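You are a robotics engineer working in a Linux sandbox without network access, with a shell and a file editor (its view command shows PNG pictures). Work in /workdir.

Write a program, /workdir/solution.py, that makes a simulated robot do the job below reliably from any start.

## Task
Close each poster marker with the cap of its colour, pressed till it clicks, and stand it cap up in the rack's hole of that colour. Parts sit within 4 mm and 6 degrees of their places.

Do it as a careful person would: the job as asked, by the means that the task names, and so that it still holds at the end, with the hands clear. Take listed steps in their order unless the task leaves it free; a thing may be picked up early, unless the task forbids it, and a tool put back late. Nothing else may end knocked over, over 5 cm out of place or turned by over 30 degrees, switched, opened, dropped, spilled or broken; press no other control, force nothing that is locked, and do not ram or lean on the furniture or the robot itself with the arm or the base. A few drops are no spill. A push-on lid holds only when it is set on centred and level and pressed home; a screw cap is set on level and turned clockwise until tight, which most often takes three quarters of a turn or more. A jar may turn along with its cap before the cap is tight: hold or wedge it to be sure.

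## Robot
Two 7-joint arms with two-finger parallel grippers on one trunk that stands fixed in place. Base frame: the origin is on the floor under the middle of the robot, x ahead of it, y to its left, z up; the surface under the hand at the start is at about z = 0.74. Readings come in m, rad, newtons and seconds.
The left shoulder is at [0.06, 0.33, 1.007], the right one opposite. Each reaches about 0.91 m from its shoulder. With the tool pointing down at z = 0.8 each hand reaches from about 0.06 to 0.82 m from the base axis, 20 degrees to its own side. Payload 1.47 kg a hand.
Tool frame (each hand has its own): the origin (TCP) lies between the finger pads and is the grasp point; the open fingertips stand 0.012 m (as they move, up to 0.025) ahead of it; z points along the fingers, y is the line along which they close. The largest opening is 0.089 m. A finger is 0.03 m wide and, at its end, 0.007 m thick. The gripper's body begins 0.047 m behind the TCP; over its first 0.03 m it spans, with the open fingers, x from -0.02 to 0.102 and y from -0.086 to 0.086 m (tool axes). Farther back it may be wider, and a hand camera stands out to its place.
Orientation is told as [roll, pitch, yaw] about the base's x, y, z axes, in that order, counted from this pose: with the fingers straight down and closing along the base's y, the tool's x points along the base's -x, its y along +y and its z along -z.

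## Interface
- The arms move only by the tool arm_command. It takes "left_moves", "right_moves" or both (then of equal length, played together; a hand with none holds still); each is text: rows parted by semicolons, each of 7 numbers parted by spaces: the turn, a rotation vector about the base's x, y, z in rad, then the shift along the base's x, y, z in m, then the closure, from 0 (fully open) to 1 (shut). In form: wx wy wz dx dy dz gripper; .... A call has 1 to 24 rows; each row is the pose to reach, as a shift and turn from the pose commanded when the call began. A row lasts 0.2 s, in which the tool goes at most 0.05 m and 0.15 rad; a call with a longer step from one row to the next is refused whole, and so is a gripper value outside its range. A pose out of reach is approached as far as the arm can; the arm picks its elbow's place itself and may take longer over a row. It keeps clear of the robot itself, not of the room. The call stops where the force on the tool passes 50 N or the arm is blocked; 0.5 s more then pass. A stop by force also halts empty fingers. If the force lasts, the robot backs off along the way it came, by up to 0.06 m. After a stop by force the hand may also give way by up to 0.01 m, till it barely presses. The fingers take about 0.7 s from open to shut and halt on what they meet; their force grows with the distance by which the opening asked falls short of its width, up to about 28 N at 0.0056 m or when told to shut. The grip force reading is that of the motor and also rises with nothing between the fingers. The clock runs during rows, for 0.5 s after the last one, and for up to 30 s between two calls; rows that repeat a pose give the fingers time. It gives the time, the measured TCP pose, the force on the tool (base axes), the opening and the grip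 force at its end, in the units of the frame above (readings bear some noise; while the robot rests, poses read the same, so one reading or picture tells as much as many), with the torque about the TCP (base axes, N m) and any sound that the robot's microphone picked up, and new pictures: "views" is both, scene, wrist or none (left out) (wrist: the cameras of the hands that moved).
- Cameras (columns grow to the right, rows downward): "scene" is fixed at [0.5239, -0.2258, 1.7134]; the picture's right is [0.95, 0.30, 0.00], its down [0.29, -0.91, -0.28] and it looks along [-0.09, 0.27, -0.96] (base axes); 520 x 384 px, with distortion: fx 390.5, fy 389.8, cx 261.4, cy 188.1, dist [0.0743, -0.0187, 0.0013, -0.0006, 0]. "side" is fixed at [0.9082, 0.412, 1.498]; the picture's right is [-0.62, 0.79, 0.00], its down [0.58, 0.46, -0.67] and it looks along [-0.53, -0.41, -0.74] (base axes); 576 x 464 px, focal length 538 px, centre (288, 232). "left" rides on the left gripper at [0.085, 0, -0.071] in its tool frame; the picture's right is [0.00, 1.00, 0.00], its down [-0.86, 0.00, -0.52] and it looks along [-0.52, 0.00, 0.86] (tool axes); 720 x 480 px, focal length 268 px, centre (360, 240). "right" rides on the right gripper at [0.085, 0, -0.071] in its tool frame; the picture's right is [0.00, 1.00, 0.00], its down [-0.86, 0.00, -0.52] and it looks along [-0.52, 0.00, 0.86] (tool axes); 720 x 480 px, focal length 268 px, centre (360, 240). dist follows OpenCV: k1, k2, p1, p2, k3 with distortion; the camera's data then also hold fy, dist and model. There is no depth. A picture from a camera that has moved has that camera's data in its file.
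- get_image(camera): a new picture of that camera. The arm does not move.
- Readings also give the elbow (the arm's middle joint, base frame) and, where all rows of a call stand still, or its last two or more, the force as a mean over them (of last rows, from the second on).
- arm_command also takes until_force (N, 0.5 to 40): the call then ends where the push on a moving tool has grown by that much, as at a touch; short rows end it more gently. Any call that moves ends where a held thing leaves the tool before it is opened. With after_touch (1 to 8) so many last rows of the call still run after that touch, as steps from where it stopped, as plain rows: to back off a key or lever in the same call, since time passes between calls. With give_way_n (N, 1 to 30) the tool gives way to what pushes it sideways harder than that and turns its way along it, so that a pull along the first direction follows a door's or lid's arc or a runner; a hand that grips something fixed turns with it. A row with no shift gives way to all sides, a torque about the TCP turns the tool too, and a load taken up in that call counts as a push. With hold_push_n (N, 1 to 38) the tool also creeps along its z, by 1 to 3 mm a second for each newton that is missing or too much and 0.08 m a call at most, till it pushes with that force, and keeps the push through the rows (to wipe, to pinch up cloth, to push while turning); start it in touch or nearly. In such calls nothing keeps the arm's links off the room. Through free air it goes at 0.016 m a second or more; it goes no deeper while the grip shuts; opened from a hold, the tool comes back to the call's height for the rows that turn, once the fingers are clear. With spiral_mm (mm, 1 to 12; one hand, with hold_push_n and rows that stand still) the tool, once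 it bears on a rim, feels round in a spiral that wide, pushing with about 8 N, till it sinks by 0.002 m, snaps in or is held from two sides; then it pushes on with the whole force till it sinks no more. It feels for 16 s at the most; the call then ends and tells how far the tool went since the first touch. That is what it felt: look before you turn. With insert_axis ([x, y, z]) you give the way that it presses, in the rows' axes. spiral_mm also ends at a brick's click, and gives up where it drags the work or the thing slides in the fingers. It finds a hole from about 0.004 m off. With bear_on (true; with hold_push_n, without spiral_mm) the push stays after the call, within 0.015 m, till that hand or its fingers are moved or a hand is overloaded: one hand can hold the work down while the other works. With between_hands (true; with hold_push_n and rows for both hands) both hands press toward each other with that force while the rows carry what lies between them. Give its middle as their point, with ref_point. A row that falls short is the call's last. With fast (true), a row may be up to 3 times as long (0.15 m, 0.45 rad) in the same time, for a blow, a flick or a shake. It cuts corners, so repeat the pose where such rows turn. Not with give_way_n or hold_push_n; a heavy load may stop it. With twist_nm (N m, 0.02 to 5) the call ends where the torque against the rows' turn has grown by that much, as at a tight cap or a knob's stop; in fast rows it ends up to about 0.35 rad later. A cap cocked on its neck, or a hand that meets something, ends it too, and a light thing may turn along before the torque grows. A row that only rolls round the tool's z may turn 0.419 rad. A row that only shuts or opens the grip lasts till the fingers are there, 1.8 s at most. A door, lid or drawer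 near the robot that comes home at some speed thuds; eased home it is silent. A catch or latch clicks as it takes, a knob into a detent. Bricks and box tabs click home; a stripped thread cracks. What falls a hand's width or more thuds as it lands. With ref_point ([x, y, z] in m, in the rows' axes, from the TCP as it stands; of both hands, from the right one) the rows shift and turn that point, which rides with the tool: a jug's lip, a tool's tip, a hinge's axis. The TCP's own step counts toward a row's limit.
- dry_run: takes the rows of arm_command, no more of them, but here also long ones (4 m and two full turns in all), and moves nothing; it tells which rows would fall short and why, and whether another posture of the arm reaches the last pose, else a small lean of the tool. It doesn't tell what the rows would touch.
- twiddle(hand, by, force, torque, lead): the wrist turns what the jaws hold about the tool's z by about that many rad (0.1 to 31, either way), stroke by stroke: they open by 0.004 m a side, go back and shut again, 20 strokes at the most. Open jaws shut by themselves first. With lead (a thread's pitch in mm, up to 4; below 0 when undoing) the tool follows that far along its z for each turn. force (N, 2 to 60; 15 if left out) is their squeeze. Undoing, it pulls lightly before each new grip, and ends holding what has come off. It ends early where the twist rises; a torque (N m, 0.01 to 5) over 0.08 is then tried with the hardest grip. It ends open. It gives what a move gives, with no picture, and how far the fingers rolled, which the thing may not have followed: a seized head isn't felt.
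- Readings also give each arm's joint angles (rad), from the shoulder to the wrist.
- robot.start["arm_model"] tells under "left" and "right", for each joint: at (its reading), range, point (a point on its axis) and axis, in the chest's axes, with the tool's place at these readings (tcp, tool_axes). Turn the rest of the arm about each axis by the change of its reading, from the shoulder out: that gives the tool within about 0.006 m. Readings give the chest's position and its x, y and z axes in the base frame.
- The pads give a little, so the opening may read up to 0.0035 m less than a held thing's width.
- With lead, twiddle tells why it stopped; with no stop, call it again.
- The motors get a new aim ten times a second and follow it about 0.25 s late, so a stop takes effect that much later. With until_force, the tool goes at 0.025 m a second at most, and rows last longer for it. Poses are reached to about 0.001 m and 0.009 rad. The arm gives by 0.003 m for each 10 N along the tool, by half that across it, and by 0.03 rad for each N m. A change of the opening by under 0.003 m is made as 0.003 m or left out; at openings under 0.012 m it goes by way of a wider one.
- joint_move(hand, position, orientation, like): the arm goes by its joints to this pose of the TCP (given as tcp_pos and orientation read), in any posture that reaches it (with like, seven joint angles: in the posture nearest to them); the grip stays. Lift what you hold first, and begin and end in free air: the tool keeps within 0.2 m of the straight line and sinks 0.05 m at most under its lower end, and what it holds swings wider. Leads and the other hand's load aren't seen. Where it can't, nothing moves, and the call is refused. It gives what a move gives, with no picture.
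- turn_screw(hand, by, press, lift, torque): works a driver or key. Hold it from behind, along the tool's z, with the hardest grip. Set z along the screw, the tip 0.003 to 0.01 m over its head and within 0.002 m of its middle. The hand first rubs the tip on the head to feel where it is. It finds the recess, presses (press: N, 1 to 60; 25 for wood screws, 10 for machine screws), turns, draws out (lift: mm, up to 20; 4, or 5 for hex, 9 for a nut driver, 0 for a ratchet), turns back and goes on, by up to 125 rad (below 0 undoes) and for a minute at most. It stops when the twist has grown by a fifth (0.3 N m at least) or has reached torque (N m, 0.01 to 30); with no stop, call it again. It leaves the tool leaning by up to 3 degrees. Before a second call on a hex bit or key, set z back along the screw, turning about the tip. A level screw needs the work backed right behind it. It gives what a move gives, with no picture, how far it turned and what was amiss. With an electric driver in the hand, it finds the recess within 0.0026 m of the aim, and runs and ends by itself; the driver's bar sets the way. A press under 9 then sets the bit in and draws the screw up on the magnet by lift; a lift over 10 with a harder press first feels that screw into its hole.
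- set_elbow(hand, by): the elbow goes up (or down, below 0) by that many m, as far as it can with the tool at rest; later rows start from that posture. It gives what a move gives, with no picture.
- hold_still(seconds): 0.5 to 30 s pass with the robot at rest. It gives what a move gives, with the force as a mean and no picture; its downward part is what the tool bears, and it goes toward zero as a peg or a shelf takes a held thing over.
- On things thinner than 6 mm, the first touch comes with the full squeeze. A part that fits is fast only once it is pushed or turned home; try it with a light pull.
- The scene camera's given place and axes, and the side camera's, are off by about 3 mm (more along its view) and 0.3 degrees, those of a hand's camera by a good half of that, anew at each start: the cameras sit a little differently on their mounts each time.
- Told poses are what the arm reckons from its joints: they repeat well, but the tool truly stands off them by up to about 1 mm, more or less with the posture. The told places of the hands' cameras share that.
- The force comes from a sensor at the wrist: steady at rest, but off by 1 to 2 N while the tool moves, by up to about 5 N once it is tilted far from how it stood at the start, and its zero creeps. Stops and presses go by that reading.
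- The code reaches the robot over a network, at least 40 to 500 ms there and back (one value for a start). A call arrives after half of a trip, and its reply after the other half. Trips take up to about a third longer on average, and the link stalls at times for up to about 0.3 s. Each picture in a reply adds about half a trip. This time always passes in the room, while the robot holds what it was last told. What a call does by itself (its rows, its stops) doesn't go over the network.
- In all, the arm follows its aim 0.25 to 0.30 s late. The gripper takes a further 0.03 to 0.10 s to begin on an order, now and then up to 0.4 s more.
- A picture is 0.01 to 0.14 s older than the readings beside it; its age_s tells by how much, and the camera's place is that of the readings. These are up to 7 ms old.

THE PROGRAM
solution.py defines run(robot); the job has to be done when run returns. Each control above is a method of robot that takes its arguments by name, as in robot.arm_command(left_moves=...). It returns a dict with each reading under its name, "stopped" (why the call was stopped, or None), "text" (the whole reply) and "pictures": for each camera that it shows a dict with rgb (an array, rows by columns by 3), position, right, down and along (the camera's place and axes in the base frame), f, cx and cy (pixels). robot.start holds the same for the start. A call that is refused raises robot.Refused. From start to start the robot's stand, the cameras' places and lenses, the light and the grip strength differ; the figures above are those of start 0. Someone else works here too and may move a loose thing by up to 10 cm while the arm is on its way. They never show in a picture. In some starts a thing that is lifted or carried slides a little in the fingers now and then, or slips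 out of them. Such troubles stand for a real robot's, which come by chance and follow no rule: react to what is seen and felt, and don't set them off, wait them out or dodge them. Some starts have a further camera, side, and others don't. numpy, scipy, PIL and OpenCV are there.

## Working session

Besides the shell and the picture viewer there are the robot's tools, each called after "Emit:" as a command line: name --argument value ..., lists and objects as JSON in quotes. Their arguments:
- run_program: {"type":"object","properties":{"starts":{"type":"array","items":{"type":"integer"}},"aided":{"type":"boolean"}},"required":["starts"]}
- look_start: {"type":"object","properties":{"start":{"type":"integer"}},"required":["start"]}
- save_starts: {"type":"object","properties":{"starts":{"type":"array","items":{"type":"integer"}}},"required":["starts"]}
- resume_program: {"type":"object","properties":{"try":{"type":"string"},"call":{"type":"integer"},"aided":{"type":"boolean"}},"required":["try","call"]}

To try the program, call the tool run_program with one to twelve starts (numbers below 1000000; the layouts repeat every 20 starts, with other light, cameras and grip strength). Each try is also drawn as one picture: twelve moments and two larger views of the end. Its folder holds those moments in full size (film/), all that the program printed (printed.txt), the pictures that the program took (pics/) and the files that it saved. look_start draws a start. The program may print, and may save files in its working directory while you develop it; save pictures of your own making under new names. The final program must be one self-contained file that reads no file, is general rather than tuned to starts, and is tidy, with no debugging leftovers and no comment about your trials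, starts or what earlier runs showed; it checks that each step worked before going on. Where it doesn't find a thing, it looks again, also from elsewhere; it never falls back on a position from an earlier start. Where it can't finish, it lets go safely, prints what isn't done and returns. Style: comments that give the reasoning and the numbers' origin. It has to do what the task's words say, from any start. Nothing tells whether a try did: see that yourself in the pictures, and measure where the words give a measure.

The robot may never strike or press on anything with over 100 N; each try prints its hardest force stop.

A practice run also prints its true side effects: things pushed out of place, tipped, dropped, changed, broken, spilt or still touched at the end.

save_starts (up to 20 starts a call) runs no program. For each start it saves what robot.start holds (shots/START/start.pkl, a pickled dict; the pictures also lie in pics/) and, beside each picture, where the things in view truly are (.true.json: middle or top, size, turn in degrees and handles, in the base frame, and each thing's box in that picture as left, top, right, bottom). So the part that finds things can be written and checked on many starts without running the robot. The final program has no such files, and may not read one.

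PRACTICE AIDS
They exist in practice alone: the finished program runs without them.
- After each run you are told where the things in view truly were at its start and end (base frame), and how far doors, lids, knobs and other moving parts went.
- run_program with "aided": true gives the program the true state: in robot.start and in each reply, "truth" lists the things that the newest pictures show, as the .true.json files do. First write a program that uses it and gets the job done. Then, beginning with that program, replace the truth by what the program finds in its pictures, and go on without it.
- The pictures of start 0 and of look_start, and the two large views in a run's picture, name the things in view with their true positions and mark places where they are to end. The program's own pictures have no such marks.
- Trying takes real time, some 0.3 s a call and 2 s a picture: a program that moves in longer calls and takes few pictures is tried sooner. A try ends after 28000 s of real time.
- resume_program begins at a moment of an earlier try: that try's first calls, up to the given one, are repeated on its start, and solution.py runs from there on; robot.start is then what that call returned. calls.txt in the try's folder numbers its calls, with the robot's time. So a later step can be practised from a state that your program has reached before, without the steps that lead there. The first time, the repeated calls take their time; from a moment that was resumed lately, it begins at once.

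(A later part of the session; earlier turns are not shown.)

```bash
cd /workdir && ls -la src dev runs && wc -l src/* && cat dev/build.sh && cat dev/logger.py
```

```text
dev:
total 136
drwxr-xr-x 2 agent agent 4096 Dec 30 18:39 .
drwxr-xr-x 9 agent agent 4096 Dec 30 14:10 ..
-rw-r--r-- 1 agent agent 2110 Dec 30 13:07 base.py
-rw-r--r-- 1 agent agent  361 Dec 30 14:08 build.sh
-rw-r--r-- 1 agent agent 1777 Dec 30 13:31 cstat.py
-rw-r--r-- 1 agent agent  880 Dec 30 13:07 e1.py
-rw-r--r-- 1 agent agent 2399 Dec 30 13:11 e2.py
-rw-r--r-- 1 agent agent 1364 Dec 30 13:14 e3.py
-rw-r--r-- 1 agent agent 1947 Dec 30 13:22 e4.py
-rw-r--r-- 1 agent agent 2967 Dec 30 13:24 e5.py
-rw-r--r-- 1 agent agent  899 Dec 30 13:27 e6.py
-rw-r--r-- 1 agent agent 1394 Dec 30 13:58 e7.py
-rw-r--r-- 1 agent agent 1350 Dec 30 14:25 e8.py
-rw-r--r-- 1 agent agent 2420 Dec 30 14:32 fake.py
-rw-r--r-- 1 agent agent 1288 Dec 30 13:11 kin.py
-rw-r--r-- 1 agent agent 4444 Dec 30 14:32 logger.py
-rw-r--r-- 1 agent agent  291 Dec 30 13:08 mont.py
-rw-r--r-- 1 agent agent 1090 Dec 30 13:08 rect.py
-rw-r--r-- 1 agent agent  579 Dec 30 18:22 show.py
-rw-r--r-- 1 agent agent 2409 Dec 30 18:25 stat2.py
-rw-r--r-- 1 agent agent 4218 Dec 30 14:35 stub.py
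-rw-r--r-- 1 agent agent 1678 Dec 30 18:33 t_blk.py
-rw-r--r-- 1 agent agent 1516 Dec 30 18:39 t_cam.py
-rw-r--r-- 1 agent agent 1809 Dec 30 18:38 t_dim.py
-rw-r--r-- 1 agent agent 1846 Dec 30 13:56 t_geo.py
-rw-r--r-- 1 agent agent 1555 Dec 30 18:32 t_loc.py
-rw-r--r-- 1 agent agent 1610 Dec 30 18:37 t_meet.py
-rw-r--r-- 1 agent agent 1019 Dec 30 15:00 t_ref.py
-rw-r--r-- 1 agent agent 1195 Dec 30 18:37 t_st.py
-rw-r--r-- 1 agent agent 1060 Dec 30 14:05 t_stand.py
-rw-r--r-- 1 agent agent 1439 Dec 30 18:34 t_start.py
-rw-r--r-- 1 agent agent 2248 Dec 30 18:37 vbase.py

runs:
total 96
drwxr-xr-x 24 agent agent 4096 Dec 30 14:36 .
drwxr-xr-x  9 agent agent 4096 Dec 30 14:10 ..
drwxr-xr-x  4 agent agent 4096 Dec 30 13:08 002_start0
drwxr-xr-x  4 agent agent 4096 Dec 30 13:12 003_start0
drwxr-xr-x  4 agent agent 4096 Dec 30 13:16 004_start0
drwxr-xr-x  3 agent agent 4096 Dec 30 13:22 005_start0
drwxr-xr-x  4 agent agent 4096 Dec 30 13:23 006_start0
drwxr-xr-x  4 agent agent 4096 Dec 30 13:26 007_start1
drwxr-xr-x  4 agent agent 4096 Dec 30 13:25 007_start2
drwxr-xr-x  4 agent agent 4096 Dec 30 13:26 007_start3
drwxr-xr-x  4 agent agent 4096 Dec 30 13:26 007_start4
drwxr-xr-x  4 agent agent 4096 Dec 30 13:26 007_start5
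drwxr-xr-x  4 agent agent 4096 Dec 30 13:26 007_start6
drwxr-xr-x  4 agent agent 4096 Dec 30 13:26 007_start7
drwxr-xr-x  4 agent agent 4096 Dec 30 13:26 007_start8
drwxr-xr-x  3 agent agent 4096 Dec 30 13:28 008_start7
drwxr-xr-x  4 agent agent 4096 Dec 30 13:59 009_start0
drwxr-xr-x  4 agent agent 4096 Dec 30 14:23 010_start0
drwxr-xr-x  4 agent agent 4096 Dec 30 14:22 010_start1
drwxr-xr-x  3 agent agent 4096 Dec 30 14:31 011_start1
drwxr-xr-x  4 agent agent 4096 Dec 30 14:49 012_start2
drwxr-xr-x  4 agent agent 4096 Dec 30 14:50 012_start3
drwxr-xr-x  4 agent agent 4096 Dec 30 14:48 012_start4
drwxr-xr-x  4 agent agent 4096 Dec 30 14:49 012_start5

src:
total 104
drwxr-xr-x 2 agent agent  4096 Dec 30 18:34 .
drwxr-xr-x 9 agent agent  4096 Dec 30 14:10 ..
-rw-r--r-- 1 agent agent 13098 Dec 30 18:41 a_geometry.py
-rw-r--r-- 1 agent agent 12948 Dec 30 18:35 b_motion.py
-rw-r--r-- 1 agent agent 19901 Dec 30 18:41 c1_fit.py
-rw-r--r-- 1 agent agent 13662 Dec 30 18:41 c2_eyes.py
-rw-r--r-- 1 agent agent 26130 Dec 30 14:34 d_job.py
  276 src/a_geometry.py
  231 src/b_motion.py
  326 src/c1_fit.py
  231 src/c2_eyes.py
  484 src/d_job.py
 1548 total
cd /workdir
case $1 in
 stub) cat src/a_geometry.py src/b_motion.py dev/stub.py src/d_job.py dev/logger.py $2 > solution.py;;
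 log) cat src/a_geometry.py src/b_motion.py src/c_vision.py src/d_job.py dev/logger.py $2 > solution.py;;
 final) cat src/a_geometry.py src/b_motion.py src/c_vision.py src/d_job.py > solution.py;;
esac
python -m py_compile solution.py

# ======== development only: logging
import pickle as _pk, time as _tm, traceback as _tb, copy as _cp
np.set_printoptions(precision=3,suppress=True,linewidth=220)
TRUTH={}; _F=open('notes.txt','w'); _S={'job':None,'t':0,'n':0,'log':[],'tag':[],'last':None}
def _P(*a): print('%6.1f #%d'%(_S['t'],_S['n']),*a,file=_F,flush=True)
def _rod(r): return None if r is None else (r.base.copy(),r.axis.copy())
class _Spy:
    def __init__(s,r):
        s.r=r; s.start=r.start; s.Refused=r.Refused; s.take(r.start,'start',{})
    def take(s,rep,name,kw):
        _S['t']=rep.get('time',_S['t']); job=_S['job']
        held={h.load.colour for h in job.hands if h.load} if job else set()
        for t in rep.get('truth',[]):
            o=TRUTH.get(t['name'])
            if o and t['name'].split()[0] not in held and np.abs(np.array(o['centre'])-t['centre']).max()>0.0035: _P('   MOVED',t['name'],o['centre'],'->',t['centre'],t['yaw'],t['tilt'])
            TRUTH[t['name']]=t
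        if 'left_tcp_pos' in rep: _S['last']={k:v for k,v in rep.items() if k not in('pictures','truth','arm_model')}
        if rep.get('heard') or (rep.get('stopped') and 'as much as was asked' not in rep['stopped']): _P('   ',name,'heard',rep.get('heard'),'stopped',rep.get('stopped'))
        if 'out of reach' in rep.get('text',''): _P('   OUT OF REACH')
        for c,pic in (rep.get('pictures') or {}).items():
            e=dict(n=_S['n'],camera=c,tag='/'.join(_S['tag']),pic={k:v for k,v in pic.items() if k!='rgb'},png=cv2.imencode('.png',pic['rgb'])[1],truth=_cp.deepcopy(TRUTH),reading=_S['last'])
            if job:
                e['held']={h.name:(h.load.colour,h.load.kind,_rod(h.grip)) for h in job.hands if h.load}
                e['parts']={k:(_rod(p.rod),p.racked) for k,p in job.parts.items()}; e['rack']=job.bench.rack; e['colour']=getattr(job,'colour',None); e['floor']=job.bench.floor
            _S['log'].append(e)
    def __getattr__(s,name):
        def f(**kw):
            try: rep=getattr(s.r,name)(**kw)
            except s.Refused as e:
                _P('   REFUSED',name,e,[h.q for h in _S['job'].hands],np.array(kw.get('like',0))); raise
            _S['n']+=1; s.take(rep,name,kw); return rep
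        return f
def _wrap(cls,name,after=None):
    f=getattr(cls,name,None)
    if f is None: return
    def g(self,*a,**k):
        _S['tag'].append(name); w=_tm.process_time()
        _P(' '*len(_S['tag'])+name,*[getattr(x,'name',None) or str(x) for x in a if isinstance(x,(Hand,Part,str))])
        try:
            r=f(self,*a,**k)
            if after: after(self,r,*a)
            return r
        except Trouble as e:
            if len(_S['tag'])==1: _P('TROUBLE',e)
            raise
        finally: _S['tag'].pop()
    setattr(cls,name,g)
def _gr(h): return 'at %.1f ang %.0f'%(Job.held_at(h)*1e3,np.degrees(np.arctan2(h.grip.axis[0],-h.grip.axis[2])))
_wrap(Job,'pick',lambda s,r,h,*a:_P('      picked',_gr(h),'open',h.opening,'q',h.q))
_wrap(Job,'bring_together',lambda s,r,h,*a:_P('      together',h.rod.at(SHOULDER),h.rod.axis,h.q,h.other.q))
for _n in 'finish lay_down put_cap_on press press_with_fingertips hand_over stand'.split(): _wrap(Job,_n)
_wrap(Body,'stand_by')
_play=Body.play
def _play2(self,rows,**o):
    r=_play(self,rows,**o)
    if _S['tag'] and _S['tag'][-1]=='press':
        c=list(rows)[0]; h=c.other; a=h.rod.axis; _P('        F %.1f lat %.1f hold %.1f %.1f'%(c.force@a,np.linalg.norm(across(c.force,a)),h.force@a,np.linalg.norm(across(h.force,a))),'pos %.1f %.1f'%(1e3*(c.p@a),1e3*(h.p@a)),'click' if self.clicked else '')
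    return r
Body.play=_play2
_glide=Body.glide
def _glide2(self,hand,p,*a,**k):
    try: return _glide(self,hand,p,*a,**k)
    except Trouble as e:
        if 'short' in str(e): _P('SHORT',hand.p-p,hand.q,_S['last']['text'][:200].replace('\n','|'))
        raise
Body.glide=_glide2
_route=Body.route
def _route2(self,hand,goal,n):
    r=_route(self,hand,goal,n)
    if r is None or len(r)>2: _P('        route',hand.name,n,None if r is None else len(r))
    return r
Body.route=_route2
Job.note=lambda s,*a:_P('      ',*a)
def run(robot):
    w=_tm.process_time(); spy=_Spy(robot); job=_S['job']=Job(spy)
    try: job.run()
    except Exception: _P(_tb.format_exc()); raise
    finally:
        _P('END cpu %.0f'%(_tm.process_time()-w),job.failures)
        _pk.dump(dict(log=_S['log'],start={k:v for k,v in robot.start.items() if k not in('pictures',)}),open('log.pkl','wb'))
```

```bash
cd /workdir && cat src/a_geometry.py
```

```text
"""Close each poster marker with its cap and stand it in the rack's hole of its colour.

One hand takes the marker across its barrel, the other takes the cap from above. They meet in the air, where each
hand's camera sees both parts, and press them together till the click is heard. The marker is then passed into a grip
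from which the camera sees both its butt and the rack, and is stood in its hole. Every part is looked at just before
it is touched, and every step is checked; a part that was moved or has dropped is looked for again.

Lengths are in metres, angles in radians, forces in newtons; positions are in the base frame unless said otherwise.
"""
from collections import namedtuple

import cv2
import numpy as np
from scipy.optimize import linear_sum_assignment
from scipy.spatial.transform import Rotation

HANDS = ("left", "right")
COLOURS = ("red", "orange", "yellow", "green", "blue", "purple", "black")
UP = np.array([0.0, 0.0, 1.0])
DEG = np.pi / 180

# The parts' sizes, measured in rectified pictures of the hand cameras. A profile lists the pieces of a round body as
# (from, to, radius at from, radius at to, is label), counted from the marker's butt or from the cap's mouth.
BARREL_R, SHOULDER, MARKER_L = 0.0080, 0.1047, 0.1283
CAP_R, CAP_L = 0.0090, 0.0340
LABEL = (0.0400, 0.0910)
BARREL = [(0.0, 0.001, 0.0072, BARREL_R, False), (0.001, LABEL[0], BARREL_R, BARREL_R, False),
          (LABEL[0], LABEL[1], 0.0082, 0.0082, True), (LABEL[1], SHOULDER, BARREL_R, BARREL_R, False)]
NIB = [(SHOULDER, 0.113, 0.0058, 0.0050, False), (0.113, 0.1205, 0.0050, 0.0031, False),
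       (0.1205, 0.1265, 0.0022, 0.0020, False), (0.1265, MARKER_L, 0.0020, 0.0009, False)]
CAP = [(0.0, CAP_L - 0.001, CAP_R, CAP_R, False), (CAP_L - 0.001, CAP_L, CAP_R, CAP_R - 0.001, False)]
PROFILE = {"marker": np.array(BARREL + NIB, float), "cap": np.array(CAP, float),
           "closed": np.array(BARREL + [(a + SHOULDER, b + SHOULDER, *rest) for a, b, *rest in CAP], float)}

# The rack, in its own frame: the origin is the middle hole's mouth, x points from the colour dots to the holes.
HOLES, PITCH, HOLE_R, HOLE_DEPTH = 7, 0.038, 0.0097, 0.034
DOT_X, DOT_R = -0.024, 0.0075
RACK_MIDDLE, RACK_HALF = np.array([-0.007, 0.0, -0.023]), np.array([0.030, 0.140, 0.023])
TABLE_Z = 0.74        # given as "about"; the true heights come from the rack's fit and from touch
BOARD_RISE = 0.009    # the work board's face above the table

FULL_OPENING = 0.089
CAMERA = np.array([0.085, 0.0, -0.071])     # a hand camera in its tool's frame


class Trouble(Exception):
    """A step did not work out; the job looks again and goes on from what it then finds."""


# ---------------------------------------------------------------------------------------------------------- geometry

def unit(v):
    v = np.asarray(v, float)
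    return v / np.maximum(np.linalg.norm(v, axis=-1, keepdims=True), 1e-12)


def dot(a, b):
    return np.sum(a * b, axis=-1)


def across(v, axis):
    """The part of v at right angles to a unit axis."""
    return v - axis * dot(v, axis)[..., None]


def turn(rotvec):
    return Rotation.from_rotvec(rotvec).as_matrix()


def turn_between(R_from, R_to):
    """Rotation vector, in base axes, that takes one orientation to another."""
    return Rotation.from_matrix(R_to @ np.swapaxes(R_from, -1, -2)).as_rotvec()


def swing(a, b):
    """Rotation vector of the shortest turn that takes direction a to direction b."""
    c = np.cross(a, b)
    return unit(c) * np.arctan2(np.linalg.norm(c), a @ b)


def frame(first, second):
    """Right-handed axes (as columns): the first along `first`, the second as near `second` as can be."""
    first, second = np.broadcast_arrays(unit(first), np.asarray(second, float))
    second = unit(across(second, first))
    return np.stack([first, second, np.cross(first, second)], axis=-1)


def level(azimuth):
    azimuth = np.asarray(azimuth, float)
    return np.stack([np.cos(azimuth), np.sin(azimuth), 0 * azimuth], axis=-1)


def around(axis, angles):
    """Unit vectors at right angles to an axis, at the given angles round it."""
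    F = frame(axis, np.where(np.abs(axis[..., 2:]) < 0.9, UP, level(0.0)))
    angles = np.asarray(angles, float)[..., None]
    return F[..., 1] * np.cos(angles) + F[..., 2] * np.sin(angles)


def apply(R, v):
    return (R @ np.asarray(v, float)[..., None])[..., 0]


FINGERS_DOWN = np.diag([-1.0, 1.0, -1.0])   # the tool's axes at roll = pitch = yaw = 0


def from_angles(angles):
    return Rotation.from_euler("xyz", angles).as_matrix() @ FINGERS_DOWN


def to_angles(R):
    """Roll, pitch and yaw. The roll is solved last, which stays exact where the tool is level (pitch 90 degrees)."""
    M = R @ FINGERS_DOWN
    yaw, pitch = np.arctan2(M[1, 0], M[0, 0]), np.arctan2(-M[2, 0], np.hypot(M[0, 0], M[1, 0]))
    rest = Rotation.from_euler("xyz", [0.0, pitch, yaw]).as_matrix().T @ M
    return [float(np.arctan2(rest[2, 1], rest[1, 1])), float(pitch), float(yaw)]


class Rod:
    """The place of a round part: a point (the marker's butt, the cap's mouth) and the axis from there on."""

    def __init__(self, base, axis):
        self.base, self.axis = np.asarray(base, float), unit(axis)

    def at(self, s):
        return self.base + self.axis * s

    def carried(self, p, R):
        """From a tool's frame into the base frame."""
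        return Rod(p + apply(R, self.base), apply(R, self.axis))

    def seen_from(self, p, R):
        """From the base frame into a tool's frame."""
        return Rod(R.T @ (self.base - p), R.T @ self.axis)

    def slid(self, s):
        return Rod(self.at(s), self.axis)


def grip_of(s, ahead, angle):
    """A rod in the tool's frame, whose point s lies `ahead` of the TCP. At angle 0 its axis points back into the
    gripper, at +90 degrees to the camera's side, at -90 degrees away from it."""
    axis = np.array([np.sin(angle), 0.0, -np.cos(angle)])
    return Rod(np.array([0.0, 0.0, ahead]) - axis * s, axis)


def tool_for(grip, rod, closing):
    """The tool pose(s) that put a gripped rod on `rod`, with the fingers closing along `closing`."""
    R = frame(rod.axis, closing) @ frame(grip.axis, [0.0, 1.0, 0.0]).T
    return rod.base - apply(R, grip.base), R


# --------------------------------------------------------------------------------------------------- the robot's shape

def finger_joint(opening):
    """Where a finger hangs on its 55 mm parallel links, (y, z) in the tool frame. With the tip 61 mm further on, this
    gives the stated 12 mm (open) to 25 mm (shut) of fingertip ahead of the TCP."""
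    y = opening / 2 + 0.026
    return y, -0.091 + np.sqrt(0.055 ** 2 - (y - 0.035) ** 2)


def fingertip(opening):
    return finger_joint(opening)[1] + 0.061


def hand_balls(opening):
    """The hand as balls (x, y, z, radius) in the tool frame: from the stated sizes and from pictures of it."""
    y, z = finger_joint(opening)
    pad, tip = opening / 2, fingertip(opening)
    half = []
    for k in range(6):
        r = 0.0035 + 0.0007 * k
        half += [(x * (0.015 - r), pad + r, tip - 0.0035 - 0.0075 * k, r) for x in (-1, -0.33, 0.33, 1)]
    for x in (-0.007, 0.007):
        half += [(x, pad + 0.014, z + 0.012, 0.010), (x, y, z, 0.010), (x, y - 0.014, z + 0.004, 0.010),
                 (x, 0.6 * y + 0.019, z - 0.016, 0.012), (x, 0.3 * y + 0.033, z - 0.032, 0.014)]
    half += [(0, 0.033, -0.067, 0.022), (0, 0.011, -0.067, 0.022), (0, 0.025, -0.090, 0.029)]
    middle = [(0, 0, -0.095, 0.034), (0, 0, -0.120, 0.042), (0, 0, -0.150, 0.043), (0, 0, -0.185, 0.046),
              (0, 0, -0.220, 0.050), (0.050, 0, -0.108, 0.012), (0.068, 0, -0.098, 0.012), (0.092, 0, -0.083, 0.027)]
    half = np.array(half)
    return np.vstack([half, half * [1, -1, 1, 1], middle])


def rod_balls(kind, rod):
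    length = PROFILE[kind][-1, 1]
    s = np.linspace(0.007, length - 0.007, int(length / 0.009))[:, None]
    return np.c_[rod.at(s), np.full(len(s), CAP_R)]


def placed(balls, p, R):
    """Balls of the tool frame at one or many tool poses."""
    centres = p[..., None, :] + balls[:, :3] @ np.swapaxes(R, -1, -2)
    return np.concatenate([centres, np.broadcast_to(balls[:, 3:], centres.shape[:-1] + (1,))], axis=-1)


def ball_gap(a, b):
    """The least gap between two sets of balls, for each of many poses."""
    A, B = a[..., :3], b[..., :3]
    square = dot(A, A)[..., :, None] + dot(B, B)[..., None, :] - 2 * A @ np.swapaxes(B, -1, -2)
    gap = np.sqrt(np.maximum(square, 0)) - a[..., :, None, 3] - b[..., None, :, 3]
    return gap.min(axis=(-1, -2))


class Arm:
    """Kinematics of one arm, from robot.start["arm_model"], for many postures at once."""
    # A posture with the elbow up and the wrist bent; joint 1 is counted toward the middle on both arms.
    EASY = np.array([0.45, 0.35, -0.15, 1.9, 0.0, 0.8, 0.0])

    def __init__(self, model, chest, chest_axes):
        self.zero, self.range = np.array(model["at"]), np.array(model["range"])
        self.points = chest + np.array(model["point"]) @ chest_axes
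        self.axes = unit(np.array(model["axis"]) @ chest_axes)
        self.tcp = chest + np.array(model["tcp"]) @ chest_axes
        self.tool = Rotation.from_matrix((np.array(model["tool_axes"]) @ chest_axes).T).as_matrix()
        self.shoulder = self.points[0]
        self.skew = np.array([np.cross(np.eye(3), a) for a in self.axes])

    def forward(self, Q):
        """TCP, tool axes, and each joint's point and axis."""
        change = Q - self.zero
        R, t = np.broadcast_to(np.eye(3), (len(Q), 3, 3)), np.zeros((len(Q), 3))
        points, axes = np.empty((len(Q), 7, 3)), np.empty((len(Q), 7, 3))
        for j, K in enumerate(self.skew):
            points[:, j], axes[:, j] = R @ self.points[j] + t, R @ self.axes[j]
            a = change[:, j, None, None]
            R = R @ (np.eye(3) + np.sin(a) * K + (1 - np.cos(a)) * (K @ K))
            t = points[:, j] - R @ self.points[j]
        return R @ self.tcp + t, R @ self.tool, points, axes

    def links(self, points):
        """The upper arm, forearm and wrist as balls; their radii are taken generously from the pictures."""
        shoulder, elbow, wrist = points[:, 0], points[:, 3], points[:, 5]
        chain = [(0.5 * (shoulder + elbow), 0.08), (elbow, 0.08), (wrist, 0.06)]
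        chain += [(elbow + f * (wrist - elbow), 0.075 - 0.015 * f) for f in (0.25, 0.5, 0.75)]
        return np.stack([np.c_[c, np.full(len(c), r)] for c, r in chain], axis=1)

    def strain(self, Q):
        """How awkward postures are: near a joint's end, elbow low or stretched, wrist straight (ill conditioned)."""
        room = np.minimum(Q - self.range[:, 0], self.range[:, 1] - Q)
        return (np.sum(8 * np.maximum(0.45 - room, 0) ** 2, axis=1) + 0.6 * (Q[:, 2] - self.EASY[2]) ** 2
                + 0.1 * (Q[:, 0] - self.EASY[0]) ** 2 + 0.04 * Q[:, 4] ** 2
                + 4 * np.maximum(0.4 - np.abs(Q[:, 5]), 0) ** 2 + 2 * np.maximum(0.9 - Q[:, 3], 0) ** 2)

    def inverse(self, p, R, Q, relax=False, steps=14):
        """Damped least squares from the postures Q. With relax, the spare joint is used to lessen the strain."""
        Q = np.array(Q, float)
        for step in range(steps + 1):
            at, axes_now, points, axes = self.forward(Q)
            error = np.c_[p - at, 0.3 * turn_between(axes_now, R)]
            if step == steps:
                room = np.minimum(Q - self.range[:, 0], self.range[:, 1] - Q).min(axis=1)
                return Q, (np.linalg.norm(error, axis=1) < 0.001) & (room > 0.07)
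            Jt = np.concatenate([np.cross(axes, at[:, None] - points), 0.3 * axes], axis=2)
            J = np.swapaxes(Jt, 1, 2)
            pull = np.zeros_like(Q)
            if relax and step < steps - 4:
                slope = np.stack([self.strain(Q + 0.01 * e) - self.strain(Q - 0.01 * e) for e in np.eye(7)], axis=1)
                pull = np.clip(-0.15 * slope / 0.02, -0.2, 0.2)
            move = pull + apply(Jt, np.linalg.solve(J @ Jt + 1e-4 * np.eye(6), (error - apply(J, pull))[..., None])[..., 0])
            Q += move * np.minimum(1, 0.5 / np.abs(move).max(axis=1, initial=1e-9))[:, None]
            if relax:
                Q[:, 6] = (Q[:, 6] + np.pi) % (2 * np.pi) - np.pi
            Q[:, :6] = np.clip(Q[:, :6], self.range[:6, 0], self.range[:6, 1])

    def postures(self, p, R):
        """The easiest posture for each of many tool poses, and its strain (infinite where there is none)."""
        seeds = np.repeat(self.EASY[None], 3, axis=0)
        seeds[:, 4] = (0.0, 1.5, -1.5)
        Q, P, RR = np.tile(seeds, (len(p), 1)), np.repeat(p, 3, axis=0), np.repeat(R, 3, axis=0)
        _, axes_now, _, axes = self.forward(Q)
        x_now, x_asked, spin = axes_now[:, :, 0], RR[:, :, 0], axes[:, 6]
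        Q[:, 6] += np.arctan2(dot(np.cross(x_now, x_asked), spin), dot(x_now, x_asked))
        Q, solved = self.inverse(P, RR, Q, relax=True, steps=24)
        strain = np.where(solved, self.strain(Q), np.inf).reshape(-1, 3)
        best = strain.argmin(axis=1)
        return Q.reshape(-1, 3, 7)[np.arange(len(p)), best], strain.min(axis=1)
```

```bash
cd /workdir && cat src/b_motion.py
```

```text
# ------------------------------------------------------------------------------------------- what is known of the bench

class Part:
    """A marker, a cap or a closed marker. Its rod is None while it is in a hand or its place is unknown."""

    def __init__(self, colour, kind):
        self.colour, self.kind = colour, kind
        self.length = PROFILE[kind][-1, 1]
        self.radius = BARREL_R if kind == "marker" else CAP_R
        self.rod = None
        self.fast = self.racked = False     # the cap has clicked; the marker stands in its hole

    def __str__(self):
        return f"{self.colour} {'closed marker' if self.kind == 'closed' else self.kind}"


class Bench:
    def __init__(self):
        self.parts = {(colour, kind): Part(colour, kind) for colour in COLOURS for kind in ("marker", "cap")}
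        self.rack = None                      # (origin, axes)
        self.order = None                     # the holes' colours, along the rack's y
        self.floor = TABLE_Z + BOARD_RISE     # height of the board's face
        self.middle = None                    # a point of the board in front of the rack, where the hands meet

    def mouth(self, colour):
        return self.rack[0] + self.rack[1][:, 1] * PITCH * (self.order.index(colour) - HOLES // 2)

    def gap(self, balls, but=None, floor=None):
        """The least gap from a set of balls to the board, the rack and the parts, for each of many poses."""
        centres, radii = balls[..., :3], balls[..., 3]
        gap = (centres[..., 2] - radii).min(axis=-1) - (self.floor if floor is None else floor)
        if self.rack:
            outside = np.abs((centres - self.rack[0]) @ self.rack[1] - RACK_MIDDLE) - RACK_HALF
            gap = np.minimum(gap, (np.linalg.norm(np.maximum(outside, 0), axis=-1) - radii).min(axis=-1))
        things = [rod_balls(part.kind, part.rod) for part in self.parts.values() if part.rod and part is not but]
        return np.minimum(gap, ball_gap(balls, np.vstack(things))) if things else gap


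# -------------------------------------------------------------------------------------------------------------- moving

class Hand:
    """One arm and its gripper: the newest readings, and the part it holds with that part's rod in the tool frame."""

    def __init__(self, name, start):
        self.name, self.side, self.other = name, 1 if name == "left" else -1, None
        self.arm = Arm(start["arm_model"][name], np.array(start["chest position"]), np.array(start["chest axes"]))
        self.load = self.grip = None
        self.read(start)
        self.closure = float(np.clip(1 - self.opening / FULL_OPENING, 0, 1))

    def read(self, reply):
        self.p, self.R = np.array(reply[f"{self.name}_tcp_pos"]), from_angles(reply[f"{self.name}_orientation"])
        self.q, self.force = np.array(reply[f"{self.name}_joint angles"]), np.array(reply[f"{self.name}_ft_force"])
        self.opening = reply[f"{self.name}_opening"]

    @property
    def rod(self):
        return self.grip.carried(self.p, self.R)

    @property
    def held_at(self):
        """How far along its load the hand holds it."""
        return (np.array([0.0, 0.0, 0.018]) - self.grip.base) @ self.grip.axis

    def shape(self, opening=None, loaded=True):
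        """The hand and its load as balls. They swell by 5 % of their distance behind the TCP, since a small error in
        the tool's direction or in this model counts for more back there."""
        balls = hand_balls(self.opening if opening is None else opening)
        balls[:, 3] += 0.05 * np.maximum(-balls[:, 2] - 0.01, 0)
        return np.vstack([balls, rod_balls(self.load.kind, self.grip)]) if self.load and loaded else balls

    def whole(self, Q, shape):
        """Hand and arm as balls in the base frame, at each of the postures Q."""
        p, R, points, _ = self.arm.forward(np.atleast_2d(Q))
        return np.concatenate([placed(shape, p, R), self.arm.links(points)], axis=1)

    def effort(self, Q):
        """A small cost for the way to postures Q; the last joint, which only rolls the hand, counts less."""
        return 0.12 * np.linalg.norm((Q - self.q) * [1, 1, 1, 1, 0.7, 0.7, 0.4], axis=-1)


class Body:
    """Moves the arms without touching what the bench is known to hold."""
    # Gaps kept on free paths, to the bench and to the other arm: joint_move ends up to 0.08 rad off the posture asked,
    # and so strays on the way, and it wants a few centimetres between the arms.
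    MARGINS = np.array([0.015, 0.05])

    def __init__(self, robot, bench):
        self.robot, self.bench = robot, bench
        self.hands = left, right = [Hand(name, robot.start) for name in HANDS]
        left.other, right.other = right, left
        self.random = np.random.default_rng(0)
        self.clicked = False

    def call(self, control, **arguments):
        """Every move goes through here, so that no click and no lost part is missed."""
        reply = getattr(self.robot, control)(**arguments)
        self.clicked |= any(word in str(reply.get("heard")) for word in ("snap", "click"))
        for hand in self.hands:
            hand.read(reply)
        lost = [hand for hand in self.hands if hand.load and hand.opening < 0.003]
        if lost:
            names = " and the ".join(str(hand.load) for hand in lost)
            for hand in lost:
                hand.load = hand.grip = None
            raise Trouble(f"the {names} slipped out of the fingers")
        return reply

    def play(self, rows, **options):
        texts = {f"{hand.name}_moves": "; ".join(" ".join(f"{v:.5f}" for v in (*row, hand.closure)) for row in steps)
                 for hand, steps in rows.items()}
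        return self.call("arm_command", **texts, **options)

    def glide(self, hand, p, R=None, touch=None):
        """A straight move at 0.1 m/s at most. With touch (N) it ends where that force is met, and tells if it was."""
        change = np.r_[turn_between(hand.R, hand.R if R is None else R), p - hand.p]
        count = int(np.clip(np.ceil(max(np.linalg.norm(change[:3]) / 0.1, np.linalg.norm(change[3:]) / 0.02)), 1, 23))
        rows = change * np.minimum(np.arange(1, count + 2) / count, 1)[:, None]
        stopped = self.play({hand: rows}, **({"until_force": touch} if touch else {}))["stopped"]
        if stopped and touch:
            return True
        if stopped or np.linalg.norm(hand.p - p) > 0.006:
            raise Trouble(f"the {hand.name} arm fell short: {stopped or 'out of reach'}")
        return False

    def back_off(self, hand, distance):
        self.glide(hand, hand.p - hand.R[:, 2] * distance)

    def open(self, hand, opening):
        hand.load = hand.grip = None
        if abs(hand.opening - opening) > 0.002 or hand.closure == 1:
            hand.closure = 1 - opening / FULL_OPENING
            self.play({hand: np.zeros((1, 6))})

    def shut(self, hand):
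        hand.closure = 1.0
        self.play({hand: np.zeros((2, 6))})

    def room(self, hand, Q):
        """The least gaps to the bench and to the other arm (two columns) at each of the postures Q."""
        balls = hand.whole(Q, hand.shape())
        return np.c_[self.bench.gap(balls), ball_gap(balls, hand.other.whole(hand.other.q, hand.other.shape()))]

    def route(self, hand, goal, thorough):
        """Postures that lead to `goal` on straight lines in joint space: directly, by rising or drawing back first,
        or by way of a random posture. Near its two ends a path may be as tight as those ends are. A thorough search
        tries more detours, and then narrower margins."""
        ends, count = np.array([hand.q, goal]), 200 if thorough else 20
        end_room, (end_p, end_R, _, _) = self.room(hand, ends), hand.arm.forward(ends)
        vias = ends[0] + self.random.uniform(-0.1, 1.1, (count, 1)) * (goal - ends[0])
        vias += self.random.normal(0, 1, (count, 7)) * self.random.uniform(0.05, 0.45, (count, 1))
        vias = np.clip(vias, hand.arm.range[:, 0] + 0.15, hand.arm.range[:, 1] - 0.15)
        vias = vias[np.argsort(np.linalg.norm(vias[:, None] - ends, axis=2).sum(axis=1) + hand.arm.strain(vias))]
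        paths = [ends]
        for shift in (0.05 * UP, -0.06 * end_R[:, :, 2], 0.12 * UP, 0.08 * (UP - end_R[:, :, 2])):
            (first, last), solved = hand.arm.inverse(end_p + shift, end_R, ends)
            paths += [path for path, fine in (([ends[0], first, goal], solved[0]), ([ends[0], last, goal], solved[1]),
                                              ([ends[0], first, last, goal], solved.all())) if fine]
        paths += [[ends[0], via, goal] for via in vias]
        for share in (1.0, 0.3) if thorough else (1.0,):
            for path in paths if end_room[1].min() > 0 else ():
                Q = np.vstack([np.linspace(a, b, 4 + int(np.abs(b - a).max() / 0.08)) for a, b in zip(path, path[1:])])
                from_ends = np.linalg.norm(hand.arm.forward(Q)[0][:, None] - end_p, axis=2)[:, :, None]
                needed = np.minimum(share * self.MARGINS, (end_room + share * 0.25 * from_ends).min(axis=1) - 0.002)
                if np.all(self.room(hand, Q[::4]) > needed[::4]) and np.all(self.room(hand, Q) > needed):
                    return path
        return None

    def travel(self, hand, goal, shoo=True):
        """Go to a posture through free air. With shoo, the other arm makes way if it has to."""
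        for far in (False, True) if shoo else ():
            if self.room(hand, goal)[0, 1] > self.MARGINS[1] and self.follow(hand, self.route(hand, goal, False)):
                return
            self.stand_by(hand.other, far)
        if not self.follow(hand, self.route(hand, goal, True)):
            raise Trouble(f"no free way for the {hand.name} arm")

    def follow(self, hand, path):
        if path is None:
            return False
        for a, b in zip(path, path[1:]):
            # Long swings are split, so that the arm keeps to the path that was checked.
            for q in np.linspace(a, b, 2 + int(np.abs(b - a)[:6].max() / 1.2))[1:]:
                self.swing_to(hand, q)
        return True

    def swing_to(self, hand, q):
        """One straight leg in joint space. joint_move won't pass as near the other arm as rows will, so where it
        refuses, the tool is led along the same path by rows."""
        Q = np.linspace(hand.q, q, 2 + int(np.abs(q - hand.q).sum() / 0.06))[1:]
        p, R = hand.arm.forward(Q)[:2]
        try:
            stopped = self.call("joint_move", hand=hand.name, position=p[-1].tolist(), orientation=to_angles(R[-1]),
                                like=q.tolist())["stopped"]
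        except self.robot.Refused:
            for k in range(0, len(Q), 24):
                if stopped := self.play({hand: np.c_[turn_between(hand.R, R[k:k + 24]), p[k:k + 24] - hand.p]})["stopped"]:
                    break
        if stopped or np.linalg.norm(hand.p - p[-1]) > 0.01:
            raise Trouble(f"the {hand.name} arm fell short: {stopped or 'out of reach'}")

    def stand_by(self, hand, far=False):
        """Wait on the arm's own side, fingers down: over the board, or far off and high."""
        place = np.array([0.42, 0.36 * hand.side, 1.05])
        if not far and self.bench.middle is not None:
            place = self.bench.middle + [-0.03, 0.24 * hand.side, 0.22]
        R = turn(UP * np.arange(0, 360, 30)[:, None] * DEG) @ FINGERS_DOWN
        cost, Q = self.rate(hand, [(np.tile(place, (len(R), 1)), R)], hand.shape())
        cost[self.room(hand, Q).min(axis=1) < 0.01] = np.inf
        if np.isfinite(cost.min()) and np.linalg.norm(hand.p - place) > 0.02:
            self.follow(hand, self.route(hand, Q[cost.argmin()], True))

    def rate(self, hand, stations, shape, but=None, floor=None):
        """The cost of each of many ways to do a step, and the posture to begin it in. A way is a row of tool poses
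        (stations) that are joined by straight moves: the pose of the work comes first, the one to begin at last."""
        gap = np.min([self.bench.gap(placed(shape, p, R), but, floor) for p, R in stations], axis=0)
        cost, postures = np.full(len(gap), np.inf), np.tile(hand.q, (len(gap), 1))
        # Fingers that point upward or back at the robot only lead to contorted postures.
        pointing = stations[0][1][:, :, 2]
        free = np.flatnonzero((gap > 0) & (pointing[:, 2] < 0.2) & (pointing[:, 0] > -0.75))
        if len(free):
            Q, strain = hand.arm.postures(stations[0][0][free], stations[0][1][free])
            for p, R in stations[1:]:
                Q, solved = hand.arm.inverse(p[free], R[free], Q, steps=6)
                strain = np.where(solved, np.maximum(strain, hand.arm.strain(Q)), np.inf)
            strain[self.bench.gap(hand.arm.links(hand.arm.forward(Q)[2])) < 0.01] = np.inf
            cost[free] = strain + hand.effort(Q) + 100 * np.maximum(0.006 - gap[free], 0)
            postures[free] = Q
        return cost, postures
```

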